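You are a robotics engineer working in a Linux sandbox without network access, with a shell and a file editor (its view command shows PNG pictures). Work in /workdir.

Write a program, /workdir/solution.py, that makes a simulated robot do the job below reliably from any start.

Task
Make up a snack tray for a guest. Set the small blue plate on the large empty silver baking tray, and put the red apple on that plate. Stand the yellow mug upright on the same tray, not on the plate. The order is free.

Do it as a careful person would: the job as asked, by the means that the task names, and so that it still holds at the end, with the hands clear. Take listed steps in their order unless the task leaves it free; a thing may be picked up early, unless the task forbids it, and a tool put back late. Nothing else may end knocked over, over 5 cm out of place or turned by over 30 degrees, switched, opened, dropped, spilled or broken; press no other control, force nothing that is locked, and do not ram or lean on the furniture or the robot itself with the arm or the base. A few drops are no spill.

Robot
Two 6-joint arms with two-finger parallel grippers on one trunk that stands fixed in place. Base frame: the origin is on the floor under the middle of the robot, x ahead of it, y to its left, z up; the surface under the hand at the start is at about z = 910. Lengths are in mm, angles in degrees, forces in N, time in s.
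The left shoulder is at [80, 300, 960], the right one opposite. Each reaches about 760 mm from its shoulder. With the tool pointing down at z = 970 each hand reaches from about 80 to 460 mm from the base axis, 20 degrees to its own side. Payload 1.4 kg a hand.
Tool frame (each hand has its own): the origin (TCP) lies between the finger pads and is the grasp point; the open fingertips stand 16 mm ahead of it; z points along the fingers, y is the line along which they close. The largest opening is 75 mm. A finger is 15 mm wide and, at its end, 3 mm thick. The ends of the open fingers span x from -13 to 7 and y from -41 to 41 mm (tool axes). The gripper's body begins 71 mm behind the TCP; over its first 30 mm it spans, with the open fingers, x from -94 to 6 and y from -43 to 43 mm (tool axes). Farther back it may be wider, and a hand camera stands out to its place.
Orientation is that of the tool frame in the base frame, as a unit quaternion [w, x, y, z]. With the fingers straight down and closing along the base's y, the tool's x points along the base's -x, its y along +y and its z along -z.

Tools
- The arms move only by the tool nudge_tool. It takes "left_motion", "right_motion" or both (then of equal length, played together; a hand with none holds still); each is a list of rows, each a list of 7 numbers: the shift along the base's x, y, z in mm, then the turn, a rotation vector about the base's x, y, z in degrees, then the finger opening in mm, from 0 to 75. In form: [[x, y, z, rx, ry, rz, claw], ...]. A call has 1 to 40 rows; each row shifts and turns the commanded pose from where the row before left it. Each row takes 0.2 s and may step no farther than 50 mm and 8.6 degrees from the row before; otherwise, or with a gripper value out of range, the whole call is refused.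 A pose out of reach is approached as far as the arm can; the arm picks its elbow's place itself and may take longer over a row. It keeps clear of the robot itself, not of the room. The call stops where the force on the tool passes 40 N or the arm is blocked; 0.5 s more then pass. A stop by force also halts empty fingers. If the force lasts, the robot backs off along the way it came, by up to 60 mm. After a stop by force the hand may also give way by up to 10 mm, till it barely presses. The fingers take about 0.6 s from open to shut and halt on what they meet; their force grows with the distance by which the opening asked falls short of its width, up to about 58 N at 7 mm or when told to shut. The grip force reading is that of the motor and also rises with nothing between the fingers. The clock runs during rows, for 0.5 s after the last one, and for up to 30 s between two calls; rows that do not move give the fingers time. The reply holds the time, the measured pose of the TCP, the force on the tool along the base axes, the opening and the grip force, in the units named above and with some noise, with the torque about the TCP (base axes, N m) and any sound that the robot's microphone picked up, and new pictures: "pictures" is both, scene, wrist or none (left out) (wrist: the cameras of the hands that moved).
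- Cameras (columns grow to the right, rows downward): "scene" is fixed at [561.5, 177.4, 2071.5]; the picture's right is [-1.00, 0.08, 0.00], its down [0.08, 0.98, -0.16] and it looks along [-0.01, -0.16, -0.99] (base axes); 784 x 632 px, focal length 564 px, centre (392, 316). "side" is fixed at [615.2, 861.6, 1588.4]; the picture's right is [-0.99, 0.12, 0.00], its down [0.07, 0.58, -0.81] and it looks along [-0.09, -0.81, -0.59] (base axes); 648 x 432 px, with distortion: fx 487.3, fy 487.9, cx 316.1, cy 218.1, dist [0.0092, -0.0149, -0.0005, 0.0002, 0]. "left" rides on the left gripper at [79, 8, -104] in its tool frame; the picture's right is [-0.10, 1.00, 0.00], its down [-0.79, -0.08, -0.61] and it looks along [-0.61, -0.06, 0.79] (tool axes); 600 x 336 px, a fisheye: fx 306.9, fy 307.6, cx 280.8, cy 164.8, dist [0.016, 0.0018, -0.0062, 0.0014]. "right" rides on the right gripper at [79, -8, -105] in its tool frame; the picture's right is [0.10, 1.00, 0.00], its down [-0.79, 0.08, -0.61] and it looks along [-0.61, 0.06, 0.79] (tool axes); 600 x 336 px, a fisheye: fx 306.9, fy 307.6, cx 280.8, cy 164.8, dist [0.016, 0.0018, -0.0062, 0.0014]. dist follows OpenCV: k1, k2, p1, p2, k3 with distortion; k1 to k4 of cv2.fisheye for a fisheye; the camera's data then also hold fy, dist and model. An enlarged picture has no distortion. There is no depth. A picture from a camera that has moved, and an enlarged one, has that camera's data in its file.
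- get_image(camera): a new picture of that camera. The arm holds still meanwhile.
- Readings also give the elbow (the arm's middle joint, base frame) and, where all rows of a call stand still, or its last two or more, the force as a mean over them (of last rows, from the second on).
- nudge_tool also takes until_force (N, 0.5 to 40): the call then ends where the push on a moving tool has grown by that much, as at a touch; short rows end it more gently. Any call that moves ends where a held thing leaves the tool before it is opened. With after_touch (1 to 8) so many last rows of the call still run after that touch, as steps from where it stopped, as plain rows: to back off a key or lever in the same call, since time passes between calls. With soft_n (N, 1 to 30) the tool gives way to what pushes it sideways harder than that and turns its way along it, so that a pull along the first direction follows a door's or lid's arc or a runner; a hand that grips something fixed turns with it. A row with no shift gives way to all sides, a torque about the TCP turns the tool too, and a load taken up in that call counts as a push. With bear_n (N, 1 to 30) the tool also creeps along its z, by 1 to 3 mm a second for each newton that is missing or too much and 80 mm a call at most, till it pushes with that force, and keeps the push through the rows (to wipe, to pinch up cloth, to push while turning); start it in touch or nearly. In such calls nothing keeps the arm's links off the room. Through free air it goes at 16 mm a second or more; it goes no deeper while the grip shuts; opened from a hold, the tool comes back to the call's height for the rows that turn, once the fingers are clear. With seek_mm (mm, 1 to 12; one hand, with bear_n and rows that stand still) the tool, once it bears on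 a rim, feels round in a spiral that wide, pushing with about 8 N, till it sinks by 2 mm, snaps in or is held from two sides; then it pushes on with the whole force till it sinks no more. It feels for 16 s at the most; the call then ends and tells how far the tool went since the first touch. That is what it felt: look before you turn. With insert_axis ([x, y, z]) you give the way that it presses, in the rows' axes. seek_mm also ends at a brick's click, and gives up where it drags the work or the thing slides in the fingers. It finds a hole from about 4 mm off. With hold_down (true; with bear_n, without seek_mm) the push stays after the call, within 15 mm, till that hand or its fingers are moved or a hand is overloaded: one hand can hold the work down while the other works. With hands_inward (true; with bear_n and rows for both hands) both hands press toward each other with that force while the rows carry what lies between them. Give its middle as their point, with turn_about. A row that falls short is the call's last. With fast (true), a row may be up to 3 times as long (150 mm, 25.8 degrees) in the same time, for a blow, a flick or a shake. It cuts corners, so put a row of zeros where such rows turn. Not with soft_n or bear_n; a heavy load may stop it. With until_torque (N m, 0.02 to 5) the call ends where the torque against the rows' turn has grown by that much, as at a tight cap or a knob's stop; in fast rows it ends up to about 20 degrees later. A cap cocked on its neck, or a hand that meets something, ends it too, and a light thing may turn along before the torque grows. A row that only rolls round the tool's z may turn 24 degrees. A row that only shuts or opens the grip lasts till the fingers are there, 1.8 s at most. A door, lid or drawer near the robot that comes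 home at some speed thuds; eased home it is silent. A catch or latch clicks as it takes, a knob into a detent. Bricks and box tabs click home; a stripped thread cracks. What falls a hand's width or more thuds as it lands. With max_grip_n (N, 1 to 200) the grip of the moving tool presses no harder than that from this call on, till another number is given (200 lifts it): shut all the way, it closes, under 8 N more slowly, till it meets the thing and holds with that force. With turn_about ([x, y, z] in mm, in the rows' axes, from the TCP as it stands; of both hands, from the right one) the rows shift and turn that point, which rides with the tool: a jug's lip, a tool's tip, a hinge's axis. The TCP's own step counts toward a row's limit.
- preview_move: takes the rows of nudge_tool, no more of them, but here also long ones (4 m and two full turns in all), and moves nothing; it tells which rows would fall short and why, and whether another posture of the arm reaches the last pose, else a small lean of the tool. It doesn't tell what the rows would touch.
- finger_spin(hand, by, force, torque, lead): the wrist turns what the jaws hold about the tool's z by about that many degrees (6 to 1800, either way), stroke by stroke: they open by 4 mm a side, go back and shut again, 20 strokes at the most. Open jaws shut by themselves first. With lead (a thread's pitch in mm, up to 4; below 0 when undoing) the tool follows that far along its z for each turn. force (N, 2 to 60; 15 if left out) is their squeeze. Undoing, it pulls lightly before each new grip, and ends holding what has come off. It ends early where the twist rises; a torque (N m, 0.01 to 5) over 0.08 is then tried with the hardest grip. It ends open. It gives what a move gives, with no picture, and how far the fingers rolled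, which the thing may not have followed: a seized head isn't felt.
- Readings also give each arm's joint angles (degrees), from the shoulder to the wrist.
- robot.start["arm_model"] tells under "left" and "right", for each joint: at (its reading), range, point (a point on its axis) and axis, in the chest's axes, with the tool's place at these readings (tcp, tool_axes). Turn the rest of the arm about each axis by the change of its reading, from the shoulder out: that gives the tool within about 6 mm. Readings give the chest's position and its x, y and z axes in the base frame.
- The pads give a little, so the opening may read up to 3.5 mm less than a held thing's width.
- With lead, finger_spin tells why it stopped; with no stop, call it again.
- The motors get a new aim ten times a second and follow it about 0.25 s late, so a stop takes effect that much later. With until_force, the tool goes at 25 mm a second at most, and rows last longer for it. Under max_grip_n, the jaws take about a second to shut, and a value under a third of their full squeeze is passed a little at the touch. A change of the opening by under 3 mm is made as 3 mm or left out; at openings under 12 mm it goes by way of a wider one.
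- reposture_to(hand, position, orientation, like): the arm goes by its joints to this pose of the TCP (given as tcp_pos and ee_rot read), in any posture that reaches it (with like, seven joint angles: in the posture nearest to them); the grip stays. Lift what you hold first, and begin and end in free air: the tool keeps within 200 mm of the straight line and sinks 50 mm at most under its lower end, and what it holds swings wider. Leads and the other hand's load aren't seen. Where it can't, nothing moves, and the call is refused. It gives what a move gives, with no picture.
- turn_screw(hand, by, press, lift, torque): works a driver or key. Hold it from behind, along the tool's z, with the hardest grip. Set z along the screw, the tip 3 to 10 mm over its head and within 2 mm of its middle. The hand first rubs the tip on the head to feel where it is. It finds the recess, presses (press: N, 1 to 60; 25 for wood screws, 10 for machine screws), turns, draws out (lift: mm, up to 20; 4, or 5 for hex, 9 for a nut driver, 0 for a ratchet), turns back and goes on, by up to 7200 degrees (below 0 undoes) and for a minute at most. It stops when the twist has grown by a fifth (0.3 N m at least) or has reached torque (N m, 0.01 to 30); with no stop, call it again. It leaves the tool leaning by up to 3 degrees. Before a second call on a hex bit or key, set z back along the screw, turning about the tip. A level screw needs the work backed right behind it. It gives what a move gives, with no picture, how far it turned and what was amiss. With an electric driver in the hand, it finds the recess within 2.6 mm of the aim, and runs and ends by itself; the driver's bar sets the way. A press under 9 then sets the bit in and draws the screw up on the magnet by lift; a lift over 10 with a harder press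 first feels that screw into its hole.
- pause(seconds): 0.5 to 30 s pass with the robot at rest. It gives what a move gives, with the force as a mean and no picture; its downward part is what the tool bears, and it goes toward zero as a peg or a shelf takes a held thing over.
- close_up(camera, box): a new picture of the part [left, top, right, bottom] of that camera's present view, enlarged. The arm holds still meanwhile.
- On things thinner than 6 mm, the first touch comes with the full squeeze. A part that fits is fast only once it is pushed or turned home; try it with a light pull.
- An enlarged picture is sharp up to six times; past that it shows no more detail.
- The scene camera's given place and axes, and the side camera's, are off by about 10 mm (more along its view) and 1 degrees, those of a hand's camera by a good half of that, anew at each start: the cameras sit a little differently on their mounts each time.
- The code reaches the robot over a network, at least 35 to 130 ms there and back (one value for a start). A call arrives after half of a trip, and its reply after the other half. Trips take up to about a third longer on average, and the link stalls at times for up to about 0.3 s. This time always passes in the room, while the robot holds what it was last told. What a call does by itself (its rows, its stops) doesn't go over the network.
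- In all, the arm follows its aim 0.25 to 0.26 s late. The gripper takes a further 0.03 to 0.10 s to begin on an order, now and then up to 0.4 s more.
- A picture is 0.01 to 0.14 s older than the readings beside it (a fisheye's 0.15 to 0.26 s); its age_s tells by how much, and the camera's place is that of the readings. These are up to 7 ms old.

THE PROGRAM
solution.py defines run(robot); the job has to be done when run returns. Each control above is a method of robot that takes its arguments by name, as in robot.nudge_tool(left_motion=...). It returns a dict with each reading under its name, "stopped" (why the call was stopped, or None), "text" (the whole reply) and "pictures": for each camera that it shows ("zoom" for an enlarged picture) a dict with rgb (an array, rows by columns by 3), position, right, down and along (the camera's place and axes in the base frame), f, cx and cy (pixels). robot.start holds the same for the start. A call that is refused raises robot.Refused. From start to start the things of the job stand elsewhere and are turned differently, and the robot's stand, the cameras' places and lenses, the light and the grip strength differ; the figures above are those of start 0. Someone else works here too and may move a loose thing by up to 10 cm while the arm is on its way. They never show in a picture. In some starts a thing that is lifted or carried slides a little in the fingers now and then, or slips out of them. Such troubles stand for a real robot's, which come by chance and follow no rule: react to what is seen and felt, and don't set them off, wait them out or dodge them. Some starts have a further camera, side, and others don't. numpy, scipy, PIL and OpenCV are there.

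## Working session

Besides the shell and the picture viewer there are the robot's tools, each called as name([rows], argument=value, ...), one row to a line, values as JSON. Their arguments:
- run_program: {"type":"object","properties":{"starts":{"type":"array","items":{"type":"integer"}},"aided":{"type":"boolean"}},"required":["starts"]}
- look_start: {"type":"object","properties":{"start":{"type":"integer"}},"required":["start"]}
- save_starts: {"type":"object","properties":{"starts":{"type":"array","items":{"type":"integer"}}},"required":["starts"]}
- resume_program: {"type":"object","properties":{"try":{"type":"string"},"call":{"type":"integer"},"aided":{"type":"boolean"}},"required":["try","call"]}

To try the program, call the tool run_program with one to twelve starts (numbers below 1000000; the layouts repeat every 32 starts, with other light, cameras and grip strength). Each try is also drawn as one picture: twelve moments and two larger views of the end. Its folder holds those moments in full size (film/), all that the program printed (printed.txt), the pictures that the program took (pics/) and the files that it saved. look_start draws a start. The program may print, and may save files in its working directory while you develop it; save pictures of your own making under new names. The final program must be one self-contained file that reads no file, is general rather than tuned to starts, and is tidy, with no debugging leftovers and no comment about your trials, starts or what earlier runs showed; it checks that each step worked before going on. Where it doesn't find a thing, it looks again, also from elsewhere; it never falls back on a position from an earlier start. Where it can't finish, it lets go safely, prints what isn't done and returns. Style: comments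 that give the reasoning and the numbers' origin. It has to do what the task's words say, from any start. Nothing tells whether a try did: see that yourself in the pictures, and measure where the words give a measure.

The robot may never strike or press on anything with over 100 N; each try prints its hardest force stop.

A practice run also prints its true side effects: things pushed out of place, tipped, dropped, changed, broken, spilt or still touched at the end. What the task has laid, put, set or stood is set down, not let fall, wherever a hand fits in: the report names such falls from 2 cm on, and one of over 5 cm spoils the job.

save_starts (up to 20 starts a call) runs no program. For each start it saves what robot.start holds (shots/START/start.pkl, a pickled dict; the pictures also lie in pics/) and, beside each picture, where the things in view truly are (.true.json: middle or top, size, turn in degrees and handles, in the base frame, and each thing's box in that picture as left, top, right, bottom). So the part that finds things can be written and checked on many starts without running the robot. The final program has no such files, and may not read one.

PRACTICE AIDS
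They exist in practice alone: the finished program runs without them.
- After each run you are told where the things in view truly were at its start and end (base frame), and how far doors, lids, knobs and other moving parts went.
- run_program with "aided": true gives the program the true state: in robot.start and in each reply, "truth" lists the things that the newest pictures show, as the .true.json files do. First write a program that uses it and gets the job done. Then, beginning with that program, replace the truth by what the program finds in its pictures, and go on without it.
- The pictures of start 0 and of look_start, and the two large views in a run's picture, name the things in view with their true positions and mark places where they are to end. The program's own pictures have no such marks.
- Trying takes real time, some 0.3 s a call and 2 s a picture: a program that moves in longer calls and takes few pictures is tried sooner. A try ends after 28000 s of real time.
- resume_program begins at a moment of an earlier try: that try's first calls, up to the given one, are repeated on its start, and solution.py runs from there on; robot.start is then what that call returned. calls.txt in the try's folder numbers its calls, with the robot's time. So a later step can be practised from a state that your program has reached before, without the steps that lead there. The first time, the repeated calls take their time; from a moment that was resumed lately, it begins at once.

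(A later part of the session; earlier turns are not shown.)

```bash
cd /workdir; cat dev/p0_const.py dev/p1_geom.py dev/p2_arm.py dev/p3_motion.py
```

```text
TOP = 910.0
TRAY_SIZE = (390.0, 270.0, 18.0)
TRAY_CORNER = 22.0
AREA = ((200.0, -750.0), (1000.0, 750.0))
TRAY_WALL = 16.0
TRAY_FLOOR = 2.0
PLATE_FLOOR = 5.0
BOARD = 14.0
OPEN = 75.0
import cv2
import numpy as np
from scipy import ndimage, optimize
from scipy.spatial.transform import Rotation

UP = np.array([0.0, 0.0, 1.0])


def unit(v):
    return v / np.linalg.norm(v, axis=-1, keepdims=True)


def turn(vector_deg):
    """Rotation matrix of a rotation vector in degrees."""
    return Rotation.from_rotvec(vector_deg, degrees=True).as_matrix()


def turn_between(a, b):
    """Rotation vector (degrees, base axes) that takes orientation a to b."""
    return Rotation.from_matrix(b @ a.T).as_rotvec(degrees=True)


def heading(degrees):
    """Level unit vector(s) at this angle from the base's x."""
    a = np.radians(degrees)
    return np.stack([np.cos(a), np.sin(a), np.zeros_like(a)], axis=-1)


def bearing(v):
    return np.degrees(np.arctan2(v[1], v[0]))


def wrap(degrees):
    return (degrees + 180.0) % 360.0 - 180.0


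def tool_axes(yaw, tilt, roll):
    """Tool orientation: fingers tilted from straight down toward `yaw`, then rolled about themselves."""
    down = np.diag([-1.0, 1.0, -1.0])
    return (turn(np.multiply.outer(yaw, UP)) @ turn(np.multiply.outer(tilt, [0, -1, 0])) @ down
            @ turn(np.multiply.outer(roll, UP)))


def combinations(*values):
    """Every combination of the given values, as flat arrays."""
    return [g.ravel() for g in np.meshgrid(*values, indexing="ij")]


def apart(a, b):
    """Level distance between points."""
    return np.linalg.norm((a - b)[..., :2], axis=-1)


class View:
    """A picture with its camera model; points are in the base frame."""

    def __init__(self, picture):
        self.rgb = np.ascontiguousarray(picture["rgb"])
        self.height, self.width = self.rgb.shape[:2]
        self.position = np.array(picture["position"], float)
        self.axes = np.column_stack([picture[k] for k in ("right", "down", "along")]).astype(float)
        self.f = np.array([picture["f"], picture.get("fy", picture["f"])], float)
        self.centre = np.array([picture["cx"], picture["cy"]], float)
        self.model = picture.get("model")
        self.dist = np.array(picture.get("dist", np.zeros(5)), float)
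        self.hidden = np.zeros((self.height, self.width), np.uint8)    # where the robot's own hand is
        # Ratios of the colour channels hardly change with shade; the 8 keeps the grain of dark parts quiet.
        logs = np.log(cv2.GaussianBlur(self.rgb.astype(np.float32), (0, 0), 0.8) + 8)
        self.light = logs.mean(axis=2)
        self.red = logs[..., 0] - logs[..., 1]
        self.warm = logs[..., 1] - logs[..., 2]

    def _fisheye(self, angle):
        a2 = angle * angle
        k = self.dist
        return angle * (1 + a2 * (k[0] + a2 * (k[1] + a2 * (k[2] + a2 * k[3]))))

    def _radial(self, r2):
        return 1 + r2 * (self.dist[0] + r2 * self.dist[1])

    def project(self, points):
        c = (np.asarray(points, float) - self.position) @ self.axes
        if self.model == "fisheye":
            r = np.maximum(np.hypot(c[..., 0], c[..., 1]), 1e-9)
            xy = c[..., :2] * (self._fisheye(np.arctan2(r, c[..., 2])) / r)[..., None]
        else:
            xy = c[..., :2] / np.maximum(c[..., 2:], 1e-6)
            xy = xy * self._radial(np.minimum((xy * xy).sum(-1), 2.0))[..., None]
        return xy * self.f + self.centre

    def rays(self, pixels):
        xy = (np.asarray(pixels, float) - self.centre) / self.f
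        r = np.maximum(np.linalg.norm(xy, axis=-1), 1e-9)
        if self.model == "fisheye":
            angle = r.copy()
            for _ in range(4):
                angle = angle + r - self._fisheye(angle)
            c = np.concatenate([xy * (np.sin(angle) / r)[..., None], np.cos(angle)[..., None]], -1)
        else:
            xy = xy / self._radial(r * r)[..., None]
            c = unit(np.concatenate([xy, np.ones_like(r)[..., None]], -1))
        return c @ self.axes.T

    def on_level(self, pixels, z):
        """Where the rays through these pixels meet the level plane at height z."""
        d = self.rays(pixels)
        return self.position + d * ((z - self.position[2]) / np.minimum(d[..., 2:], -1e-3))

    def shows(self, pixels):
        """Which pixel positions lie within the picture and are not behind the hand."""
        u, v = np.round(pixels[..., 0]).astype(int), np.round(pixels[..., 1]).astype(int)
        within = (u >= 2) & (v >= 2) & (u < self.width - 2) & (v < self.height - 2)
        return within & (self.hidden[np.where(within, v, 0), np.where(within, u, 0)] == 0)

    def pixels_per_mm(self, point):
        return self.f[0] / np.linalg.norm(point - self.position)


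def sample(image, pixels):
    """Bilinear values of an image at pixel positions of any shape."""
    return ndimage.map_coordinates(image, [pixels[..., 1], pixels[..., 0]], order=1, mode="nearest")


class Trouble(Exception):
    """A step did not work; the job goes on with a fresh look."""


class Linkage:
    """Closed-form kinematics of one arm, with the lengths taken from robot.start["arm_model"].

    Angles: swing about the upright, shoulder, elbow, wrist pitch, wrist yaw (0 in the arm's plane), roll.
    """

    def __init__(self, model, chest):
        swing, shoulder, _, elbow, pitch, yaw, _ = np.array(model["point"]) + chest
        axes = np.array(model["tool_axes"])
        tcp = np.array(model["tcp"]) + chest
        self.foot = np.array([swing[0], swing[1], shoulder[2]])
        self.shoulder_out = np.linalg.norm((shoulder - swing)[:2])
        self.upper = np.linalg.norm(elbow - shoulder)
        self.fore = np.linalg.norm(pitch - elbow)
        # The wrist's middle is where the yaw axis passes the pitch joint most closely.
        yaw_axis = unit(np.array(model["axis"][5]))
        wrist = yaw + yaw_axis * ((pitch - yaw) @ yaw_axis)
        self.drop = np.linalg.norm(wrist - pitch)
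        self.tcp_from_wrist = axes @ (tcp - wrist) * [1, 0, 1]
        bend = np.degrees(np.arccos(unit(elbow - shoulder) @ unit(pitch - elbow)))
        self.straight = model["at"][3] - bend
        ranges = np.array(model["range"], float)[[0, 1, 3, 4, 5, 6]]
        ranges[0] = [-140, 140]
        ranges[2, 0] = self.straight + 12     # a nearly stretched elbow follows badly
        ranges[4] -= 90
        self.low, self.high = ranges.T

    def solve(self, p, R):
        """Joint angles of tool poses (any number), and the least room in degrees to a joint's end."""
        wrist = p - R @ self.tcp_from_wrist - self.foot
        swing = np.arctan2(wrist[..., 1], wrist[..., 0])
        out = heading(np.degrees(swing))
        left = np.cross(UP, out)
        x, z = R[..., 0], R[..., 2]
        yaw = np.arcsin(np.clip((z * left).sum(-1), -1, 1))
        pitch = np.arctan2((z * out).sum(-1), z[..., 2]) % (2 * np.pi)
        r = np.hypot(wrist[..., 0], wrist[..., 1]) - self.drop * np.sin(pitch) - self.shoulder_out
        h = wrist[..., 2] - self.drop * np.cos(pitch)
        d = np.hypot(r, h)
        a, b = self.upper, self.fore
        shoulder = np.arctan2(r, h) - np.arccos(np.clip((a * a + d * d - b * b) / (2 * a * d), -1, 1))
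        bend = np.arccos(np.clip((d * d - a * a - b * b) / (2 * a * b), -1, 1))
        elbow = bend + np.radians(self.straight)
        x0 = np.cross(left, np.sin(pitch)[..., None] * out + np.cos(pitch)[..., None] * UP)
        roll = np.arctan2((x * np.cross(z, x0)).sum(-1), (x * x0).sum(-1))
        q = np.degrees(np.stack(np.broadcast_arrays(swing, shoulder, elbow, pitch - shoulder - elbow, yaw, roll), -1))
        room = np.minimum(q - self.low, self.high - q).min(-1)
        return q, room - np.maximum(d - a - b, 0)

    def joints(self, q):
        """Places of the elbow, the pitch joint and the wrist's middle."""
        out = heading(q[..., 0])

        def link(degrees):
            a = np.radians(degrees)[..., None]
            return np.sin(a) * out + np.cos(a) * UP

        elbow = self.foot + self.shoulder_out * out + self.upper * link(q[..., 1])
        pitch = elbow + self.fore * link(q[..., 1] + q[..., 2] - self.straight)
        return elbow, pitch, pitch + self.drop * link(q[..., 1:4].sum(-1))

    def pose(self, q):
        """Tool pose of one set of joint angles."""
        q = np.asarray(q, float)
        R = tool_axes(q[0], 180 - q[1:4].sum(), 0) @ turn([-q[4], 0, 0]) @ turn([0, 0, q[5]])
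        return self.joints(q)[2] + R @ self.tcp_from_wrist, R

    def nearest(self, p, R):
        """This pose, or the nearest that is within reach when drawn toward the shoulder and tilted outward."""
        out = heading(bearing(p - self.foot))
        draw, tilt = (g.ravel() for g in np.meshgrid(np.arange(0, 61, 4.0), np.arange(0, 31, 2.0)))
        ps, Rs = p - draw[:, None] * out, turn(tilt[:, None] * np.cross(out, UP)) @ R
        best = np.argmin(draw + 2 * tilt + 100 * np.maximum(2 - self.solve(ps, Rs)[1], 0))
        return ps[best], Rs[best]


def eased(count):
    """Fractions of a move, one a row, that start and end gently."""
    t = np.arange(1, count + 1) / count
    return t if count < 4 else 0.4 * t + 0.6 * (1 - np.cos(np.pi * t)) / 2


def length_in_rows(a, b, step):
    """Rows that a move between two poses takes at `step` mm a row; the eased middle is 1.35 times the mean."""
    degrees = min(8.0, step / 4 + 2)
    return 1.35 * max(np.linalg.norm(b[0] - a[0]) / step, np.linalg.norm(turn_between(a[1], b[1])) / degrees)


def line(a, b, step):
    """Poses along the straight way from pose a to pose b."""
    rv = turn_between(a[1], b[1])
    count = int(np.ceil(length_in_rows(a, b, step) - 1e-3))
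    return [(a[0] + t * (b[0] - a[0]), turn(t * rv) @ a[1]) for t in (eased(count) if count > 0 else [])]


class Arm:
    """One arm: its readings, its moves and its camera.

    The joints are soft, so each lags its command by a friction angle against its last motion and by the sag under
    a load. Moves name the poses that the readings should show; both lags are added to the commands.
    """

    # Half the play between a joint's rest coming from one side and from the other, in degrees, taken on the low side.
    FRICTION = np.array([0.15, 0.5, 0.3, 0.25, 0.3, 0.25])

    def __init__(self, robot, side):
        self.robot, self.side = robot, side
        self.linkage = Linkage(robot.start["arm_model"][side], np.array(robot.start["chest position"]))
        self._read(robot.start)
        self.aim = self.pose
        self.play, self.sag = np.zeros(6), np.zeros(6)
        self.opening = OPEN
        self.mount = None
        self.offset = np.zeros(3)       # where this hand sees a thing, less where the scene camera sees it

    @property
    def pose(self):
        return self.p, self.R

    def _read(self, reply):
        self.reply = reply
        w, x, y, z = reply[self.side + "_ee_rot"]
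        self.p = np.array(reply[self.side + "_tcp_pos"], float)
        self.R = Rotation.from_quat([x, y, z, w]).as_matrix()
        self.q = self.linkage.solve(self.p, self.R)[0]
        self.width = reply[self.side + "_gripper_width"]

    def _play(self, aims, wait=0, **options):
        """Sends commanded poses as rows (50 mm and 8.6 degrees at most, 40 a call), then `wait` still rows."""
        rows, last = [], self.aim
        for aim in aims:
            step = np.concatenate([aim[0] - last[0], turn_between(last[1], aim[1])])
            parts = int(max(np.linalg.norm(step[:3]) / 49.0, np.linalg.norm(step[3:]) / 8.5)) + 1
            rows += [[*(step / parts).tolist(), float(self.opening)]] * parts
            last = aim
        rows += [[0.0] * 6 + [float(self.opening)]] * wait
        for first in range(0, len(rows), 40):
            self._read(self.robot.nudge_tool(**{self.side + "_motion": rows[first:first + 40]}, **options))
            if self.reply["stopped"] or "out of reach" in self.reply["text"]:
                self.aim, self.play = self.pose, np.zeros(6)
                raise Trouble(f"the {self.side} arm stopped: {self.reply['stopped'] or 'out of reach'}")
        self.aim = last

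    def follow(self, poses, learn=True):
        """Moves through poses; with learn, what is left of the lag afterwards counts as sag from then on."""
        aims, last = [], self.q
        for pose in poses:
            q = self.linkage.solve(*pose)[0]
            self.play = np.clip(self.play + (q - last) / 0.1, -1, 1)
            aimed = np.clip(q + self.sag + self.FRICTION * self.play, self.linkage.low, self.linkage.high)
            aims.append(self.linkage.pose(aimed))
            last = q
        self._play(aims)
        if learn:
            lag = self.linkage.solve(*self.aim)[0] - self.q
            self.sag = np.clip(lag - self.FRICTION * self.play, -7, 7)

    def settle(self, p, R, within=1.5, step=20.0, tries=3):
        """Goes straight to a pose and corrects until the readings agree with it."""
        for _ in range(tries):
            if np.linalg.norm(self.p - p) < within and np.linalg.norm(turn_between(self.R, R)) < within:
                break
            self.follow(line(self.pose, (p, R), step))

    def relax(self):
        """Commands the present pose, so that the arm neither bears a load nor presses on anything."""
        self.play, self.sag = np.zeros(6), np.zeros(6)
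        self._play(line(self.aim, self.pose, 8.0))

    def grip(self, opening, **options):
        self.opening = opening
        self._play([], wait=2, **options)

    def by_joints(self, a, b, step):
        """Poses from a to b with all joints turning evenly, so that every one is within reach."""
        qa, qb = self.linkage.solve(*a)[0], self.linkage.solve(*b)[0]
        coarse = [self.linkage.pose(qa + t * (qb - qa)) for t in np.linspace(0, 1, 5)]
        count = int(sum(length_in_rows(u, v, step) for u, v in zip(coarse, coarse[1:]))) + 1
        return [self.linkage.pose(qa + t * (qb - qa)) for t in eased(count)]

    def picture(self):
        # The still row lets the arm come to rest: a fisheye's picture is up to 0.26 s older than the readings.
        self._play([], wait=1, pictures="wrist")
        return View(self.reply["pictures"][self.side])

    def calibrate(self, views):
        """Finds where the hand's camera sits; views: pictures of the open hand, the last one from here."""
        view = views[-1]
        shift, contrast = mount_error(view, np.mean([v.light for v in views], axis=0), self.p, self.R, self.width)
        self.mount = (self.R.T @ (view.position - self.p) + shift, self.R.T @ view.axes)
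        return contrast

    def look(self):
        """A picture of the hand's camera, placed by the calibrated mount, with the hand masked out."""
        view = self.picture()
        view.position, view.axes = self.p + self.R @ self.mount[0], self.R @ self.mount[1]
        hide_hand(view, self.p, self.R, self.width)
        return view
```

```bash
cd /workdir; cat dev/p4_vision.py dev/p5_hand.py
```

```text
def revolved(profile):
    """Surface points of a round thing from its (radius, height) profile."""
    ring = heading(np.arange(0, 360, 5.0))
    return np.concatenate([r * ring + h * UP for r, h in profile])


def tray_rim():
    half = np.array([TRAY_SIZE[0], TRAY_SIZE[1], 0]) / 2 - [TRAY_CORNER, TRAY_CORNER, 0]
    ring = heading(np.arange(2.5, 360, 5.0))
    return np.sign(ring) * half + TRAY_CORNER * ring + (TRAY_SIZE[2] - 2) * UP


class Shape:
    """What a thing looks like: its surface about the middle of its foot, and a map of its colour."""

    def __init__(self, name, surface, colour, contrast, mouth=None):
        self.name, self.surface, self.colour, self.contrast, self.mouth = name, surface, colour, contrast, mouth
        self.middle = UP * (surface[:, 2].max() + surface[:, 2].min()) / 2
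        self.radius = np.linalg.norm(surface[:, :2], axis=1).max()

    def edges(self, view, foot, R, count=90):
        """Points on the thing's outline (own frame) and picture directions that lead out of its colour."""
        loops = [(self.surface, 1.0)] + ([] if self.mouth is None else [(self.mouth, -1.0)])
        points, normals = [], []
        for cloud, sign in loops:
            pixels = view.project(foot + cloud @ R.T)
            order = cv2.convexHull(pixels.astype(np.float32), returnPoints=False)[:, 0]
            order = np.append(order, order[0])
            run = np.append(0, np.cumsum(np.linalg.norm(np.diff(pixels[order], axis=0), axis=1)))
            at = np.linspace(0, run[-1], count, endpoint=False)
            spread = np.column_stack([np.interp(at, run, cloud[order, k]) for k in range(3)])
            pixels = view.project(foot + spread @ R.T)
            along = np.roll(pixels, -1, axis=0) - np.roll(pixels, 1, axis=0)
            normal = unit(along[:, ::-1] * [1, -1] + 1e-9)
            points.append(spread)
            normals.append(normal * sign * np.sign((normal * (pixels - pixels.mean(0))).sum()))
        return np.concatenate(points), np.concatenate(normals)


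class Sighting:
    """Where a thing was seen: the middle of its foot, its orientation, and how much of its outline fitted."""

    def __init__(self, shape, foot, R, matched=0.0, visible=0.0):
        self.shape, self.foot, self.R, self.matched, self.visible = shape, foot, R, matched, visible

    def shifted(self, offset):
        return Sighting(self.shape, self.foot + offset, self.R, self.matched, self.visible)

    @property
    def tilt(self):
        return np.degrees(np.arccos(np.clip(self.R[2, 2], -1, 1)))


def blue(view):
    return np.clip(-view.red - view.warm, 0.0, 0.7) * np.clip(view.light - 3.6, 0, 1)


def red(view):
    """The apple runs from red to orange; the mug's yellow and the pinkish sachets are held down."""
    beyond_orange = np.maximum(view.warm - 2.2 * view.red, 0)
    return np.clip(view.red + 0.4 * np.minimum(view.warm, 0.9) - 0.6 * beyond_orange, 0.25, 1.1)


def yellow(view):
    """Wood has about equal red and warm ratios; lettuce has a negative red one."""
    return np.clip(view.warm - view.red + 3 * np.minimum(view.red + 0.02, 0), -0.05, 0.6)


def metal(view):
    """The tray's rim mirrors the white ceiling and window, so it is less red than the wood."""
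    return -np.clip(view.red, -0.1, 0.35)


def fit_outline(view, start, freedom, reaches):
    """Moves a shape until its outline lies on colour edges of the picture.

    freedom: how far (mm, degrees) x, y, z and the turns about them are likely to be from `start`.
    reaches: how far (mm) to look for the edge in each round.
    """
    shape = start.shape
    colour = shape.colour(view)
    freedom = np.maximum(np.array(freedom, float), 1e-3)
    scale = view.pixels_per_mm(start.foot + shape.middle)
    blur = max(1.0, 0.7 * scale)
    x = np.zeros(6)

    def placed(x):
        R = turn(x[3:] * freedom[3:]) @ start.R
        return start.foot + x[:3] * freedom[:3] + (start.R - R) @ shape.middle, R

    for reach in reaches:
        foot, R = placed(x)
        points, normals = shape.edges(view, foot, R)
        pixels = view.project(foot + points @ R.T)
        span = max(reach * scale, 2.0)
        offsets = np.arange(-np.ceil(span + 2 * blur), np.ceil(span + 2 * blur) + 0.1, 0.5)
        across = pixels[:, None] + offsets[:, None] * normals[:, None]
        fall = -ndimage.gaussian_filter1d(sample(colour, across), 2 * blur, axis=1, order=1) * 5 * blur
        fall *= ndimage.minimum_filter1d(view.shows(across), int(4 * blur) | 1, axis=1)
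        best = np.argmax(fall * np.exp(-0.5 * (offsets / span) ** 2) * (np.abs(offsets) <= span), axis=1)
        strength = fall[np.arange(len(best)), best] / shape.contrast
        shown = view.shows(pixels + 2 * blur * normals) & view.shows(pixels - 2 * blur * normals)
        use = shown & (strength > 0.5)
        if use.sum() < 12:
            return Sighting(shape, foot, R)
        found = (pixels + offsets[best, None] * normals)[use]
        weight = np.sqrt(np.minimum(strength[use], 1.5) / 1.5)
        slack = max(0.3 * span, 1.0 * scale, 0.8)

        def misses(x):
            foot, R = placed(x)
            return ((view.project(foot + points[use] @ R.T) - found) * normals[use]).sum(1)

        def residuals(x):
            # Far misses count less (Cauchy), and neighbouring points share their errors, hence the half.
            m = misses(x) / slack
            return np.concatenate([0.5 * weight * np.sign(m) * np.sqrt(np.log1p(m * m)) * 2, x])

        x = optimize.least_squares(residuals, x, method="lm", max_nfev=80).x
    close = np.abs(misses(x)) < max(1.8 * scale, 1.2)
    return Sighting(shape, *placed(x), close.sum() / max(shown.sum(), 1), shown.mean())


def likely_places(view, shape, places, R, count):
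    """Those of the given foot places at which the shape's outline best parts its colour from the rest."""
    colour = shape.colour(view)
    scale = view.pixels_per_mm(places.mean(0) + shape.middle)
    middles = view.project(places + shape.middle)
    around = cv2.GaussianBlur(colour * (view.hidden == 0), (0, 0), 0.5 * shape.radius * scale)
    places = places[np.argsort(-sample(around, middles))[:6000]]
    size = int(4 * scale) | 1
    inner = cv2.dilate(cv2.blur(colour, (3, 3)), np.ones((size, size), np.uint8))
    outer = cv2.blur(colour, (size, size))
    score = np.zeros(len(places))
    cell = np.floor(places[:, :2] / 80) @ [1, 1000]       # the outline changes with the place
    for key in np.unique(cell):
        here = cell == key
        points, normals = shape.edges(view, places[here].mean(0), R, 36)
        pixels = view.project(places[here, None] + points @ R.T)
        inside, outside = pixels - 2.5 * scale * normals, pixels + 7 * scale * normals
        shown = view.shows(inside) & view.shows(outside)
        step = np.minimum(sample(inner, inside) - sample(outer, outside), 2.5 * shape.contrast)
        score[here] = (step * shown).sum(1) / np.maximum(shown.sum(1), 0.5 * len(points))
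    best = []
    while len(best) < count and score.max() > 0.35 * shape.contrast:
        best.append(places[score.argmax()])
        score[np.linalg.norm(places - best[-1], axis=1) < 20] = 0
    return best


def grid(low, high, z, step=4.0):
    x, y = np.mgrid[low[0]:high[0]:step, low[1]:high[1]:step]
    return np.column_stack([x.ravel(), y.ravel(), np.full(x.size, z)])


def find(view, shape, places, freedom, R=np.eye(3), least=0.5):
    """The best sighting of a shape among the given foot places, or None."""
    fits = [fit_outline(view, Sighting(shape, place, R), freedom, (9, 6, 4, 3, 3))
            for place in likely_places(view, shape, places, R, 3)]
    fits = [fit for fit in fits if fit.matched >= least and fit.visible >= 0.3]
    return max(fits, key=lambda fit: fit.matched * np.sqrt(fit.visible), default=None)


def turned_to_handle(view, mug):
    """The mug's sighting with its x along the handle, and how clearly (0 to about 1) the handle shows."""
    ways = heading(np.arange(0, 360, 5.0))
    loop = HANDLE[:, :1] * ways[:, None] + HANDLE[:, 1:] * UP
    pixels = view.project(mug.foot + loop @ mug.R.T)
    body = np.zeros_like(view.hidden)
    outline = view.project(mug.foot + (MUG.surface * [1.1, 1.1, 1]) @ mug.R.T)
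    cv2.fillConvexPoly(body, cv2.convexHull(outline.round().astype(np.int32)), 1)
    shown = view.shows(pixels) & (sample(body, pixels) == 0)
    size = int(4 * view.pixels_per_mm(mug.foot)) | 1
    colour = sample(cv2.dilate(yellow(view), np.ones((size, size), np.uint8)), pixels)
    wood = np.median(colour[shown]) if shown.any() else 0.0
    # What is hidden may be the handle: it counts a little, so that it wins where no handle shows.
    score = np.where(shown, np.minimum((colour - wood) / 0.3, 1.0), 0.25).mean(1)
    score = ndimage.gaussian_filter1d(score, 1.0, mode="wrap")
    return Sighting(MUG, mug.foot, mug.R @ turn([0, 0, 5.0 * score.argmax()]), mug.matched, mug.visible), score.max()


def find_clutter(view, known):
    """Upright cylinders (x, y, radius, top) over the green and yellow things that are not part of the job."""
    step = 4.0
    tint, shown, xy = top_view(view, view.warm - view.red, TOP + 25, step)
    light = top_view(view, view.light, TOP + 25, step)[0]
    coloured = (tint > np.median(tint[shown]) + 0.22) & (light > 3.9) & shown
    for thing in known:
        coloured &= apart(xy, thing.foot[:2]) > (100 if thing.shape is MUG else 40)
    coloured = ndimage.binary_dilation(ndimage.binary_opening(coloured), iterations=1)
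    # The lettuce is 46 mm high; the two biscuits on their board end lower than that.
    return [(x, y, 7.0, TOP + 46) for x, y in xy[::2, ::2][coloured[::2, ::2]]]


def top_view(view, image, z, step):
    """An image of this view as seen from straight above at height z, over the work area; rows run along x."""
    x, y = np.mgrid[AREA[0][0]:AREA[1][0]:step, AREA[0][1]:AREA[1][1]:step]
    pixels = view.project(np.stack([x, y, np.full(x.shape, float(z))], -1))
    return sample(image, pixels), view.shows(pixels), np.stack([x, y], -1)


def find_tray(view, height_freedom=0):
    """The tray: a bright rectangle of its size whose rim is less red and more streaked than the wood round it."""
    step, z = 3.0, TOP + TRAY_SIZE[2]
    light, shown, xy = top_view(view, view.light, z, step)
    grey = top_view(view, metal(view), z, step)[0]
    streaks = np.minimum(ndimage.gaussian_gradient_magnitude(light, 0.7), 0.15)
    rimlike = ((grey + 1.5 * streaks) * shown + -0.2 * ~shown).astype(np.float32)
    dark = ((light < np.percentile(light[shown], 70) - 0.9) | ~shown).astype(np.float32)
    k = np.arange(-85, 86) * step
    offsets = np.stack(np.meshgrid(k, k, indexing="ij"), -1)
    best = (-1.0, None)
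    for yaw in np.arange(-90.0, 90.0, 3.0):
        depth = tray_depth(offsets @ turn([0, 0, yaw])[:2, :2])
        rim, beyond, floor = (depth > 0) & (depth < 12), (depth < -5) & (depth > -15), depth > 20
        score = (cv2.filter2D(rimlike, -1, rim / rim.sum() - beyond / beyond.sum())
                 - 0.3 * cv2.filter2D(dark, -1, floor / floor.sum()))
        if score.max() > best[0]:
            place = xy.reshape(-1, 2)[score.argmax()]
            best = (score.max(), Sighting(TRAY, np.append(place, TOP), turn([0, 0, yaw])))
    # The tray scores 0.15 or more where it is in full view, anything else about half of that.
    return fit_outline(view, best[1], [10, 10, height_freedom, 0, 0, 3], (8, 5, 4)) if best[0] > 0.09 else None


def tray_depth(local):
    """How far points (tray's own x, y) lie inside its outer edge; negative outside."""
    d = np.abs(local[..., :2]) - (np.array(TRAY_SIZE[:2]) / 2 - TRAY_CORNER)
    return TRAY_CORNER - np.linalg.norm(np.maximum(d, 0), axis=-1) - np.minimum(d.max(-1), 0)


PLATE = Shape("plate", revolved([(75, 17.5)]), blue, 0.12)
APPLE = Shape("apple", revolved([(32.7 * np.cos(a) ** 0.85, 30 + 30 * np.sin(a))
                                 for a in np.radians(np.arange(-84, 85, 8))]), red, 0.12)
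MUG = Shape("mug", revolved([(36, 0)] + [(40, h) for h in np.linspace(6, 91, 8)]), yellow, 0.12,
            mouth=revolved([(36, 91)]))
TRAY = Shape("tray", tray_rim(), metal, 0.06)
# The middle line of the mug's handle: distance from the mug's axis, height.
HANDLE = np.array([(50, 78), (59, 77), (67, 71), (71, 60), (71, 48), (68, 36), (60, 26), (50, 22)], float)


# A finger's outline as its hand's camera sees it, from the pad's back edge round the tip to the outer face:
# tool x, distance from the pad's face, tool z. Traced in pictures of the open hand.
FINGER_OUTLINE = np.array([(-22, 0, -4), (-8, 0, 11.2), (-4, 0, 14.7), (5, 0, 15), (6, 2, 16), (6, 3.5, 14),
                           (6, 7.7, -10), (6, 15.6, -30)])
# The finger as solid slices: tool z, back edge (tool x), thickness. The front edge stays at x = 6.
FINGER_SLICES = np.array([(15, -6, 3.5), (2, -16, 5.5), (-10, -28, 8), (-34, -48, 17.5), (-50, -62, 25),
                          (-54, -94, 26), (-71, -94, 26)])


def finger_slices(width, side, heights):
    """Corners of one finger's cross-sections at these tool z."""
    z, back, thick = FINGER_SLICES[::-1].T
    return np.array([[(x, side * (width / 2 + y), h) for x in (6, np.interp(h, z, back))
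                      for y in (0, np.interp(h, z, thick))] for h in heights])


def hide_hand(view, p, R, width):
    """Marks the hand's own fingers and rail in the picture of its camera."""
    rail = np.array([(x, y, z) for x in (-94, 8) for y in np.linspace(-60, 60, 7) for z in (-62, -95)])
    parts = [rail]
    for side in (-1, 1):
        slices = finger_slices(width, side, np.arange(16.0, -72, -8))
        parts += [np.concatenate(pair) for pair in zip(slices, slices[1:])]
    for part in parts:
        cv2.fillConvexPoly(view.hidden, cv2.convexHull(view.project(p + part @ R.T).round().astype(np.int32)), 1)
    view.hidden = cv2.dilate(view.hidden, np.ones((7, 7), np.uint8))


def mount_error(view, light, p, R, width):
    """How far (tool axes) a hand's camera sits from its stated place, judged by its dark fingertips.

    light: mean brightness of pictures taken at this opening, in which only the fingers stay put.
    Returns the shift and the mean contrast along the worse of the two fingers.
    """
    run = np.append(0, np.cumsum(np.linalg.norm(np.diff(FINGER_OUTLINE, axis=0), axis=1)))
    at = np.sort(np.append(np.linspace(0, run[-1], 26), np.linspace(run[3], run[5], 6)))
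    outline = np.column_stack([np.interp(at, run, FINGER_OUTLINE[:, k]) for k in range(3)]) + [0, width / 2, 0]
    points = p + np.array([outline * [1, -1, 1], outline]) @ R.T
    pixels = view.project(points)
    normals = unit(np.gradient(pixels, axis=1)[..., ::-1] * [1, -1])
    normals *= np.sign((normals * (pixels - pixels.mean(1, keepdims=True))).sum((1, 2)))[:, None, None]

    def contrast(shifts, gap):
        pixels = view.project(points - (shifts @ view.axes.T)[:, None, None])
        step = sample(light, pixels + gap * normals) - sample(light, pixels - gap * normals)
        return np.tanh(step / 0.8).mean(2)

    best = np.zeros(3)
    for reach, count, gap in ((18.0, 10, 3.5), (3.0, 5, 1.5), (0.8, 4, 1.0)):
        k = np.linspace(-reach, reach, 2 * count + 1)
        shifts = best + np.stack(np.meshgrid(k, k, 1.8 * k), -1).reshape(-1, 3)
        best = shifts[contrast(shifts, gap).sum(1).argmax()]
    return R.T @ view.axes @ best, contrast(best[None], 2.0).min()


def hand_balls(width):
    """The hand as balls in the tool frame: middles and radii. Fingers and rail are given by surface points."""
    fingers = [finger_slices(width, side, [15, 4, -8, -21, -34, -48, -56, -71]) for side in (-1, 1)]
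    fingers += [(f[3:, :2] + f[3:, 2:]) / 2 for f in fingers]
    rail = np.column_stack(combinations([-94, -69, -44, -19, 6], [-43, 43], [-71, -86, -101]))
    ends = np.column_stack(combinations([-94, 6], [-15, 15], [-71, -101]))
    points = np.concatenate([f.reshape(-1, 3) for f in fingers] + [rail, ends])
    # The motor lies on the roll axis, 44 mm beside the TCP; the camera is a 20 mm cube on a stalk.
    balls = np.array([(-44, 0, -120, 36), (-44, 0, -145, 36), (-44, 0, -170, 36), (15, 0, -128, 10),
                      (48, 0, -118, 12), (82, 8, -108, 17), (82, -8, -108, 17)], float)
    return np.concatenate([points, balls[:, :3]]), np.append(np.zeros(len(points)), balls[:, 3])
```

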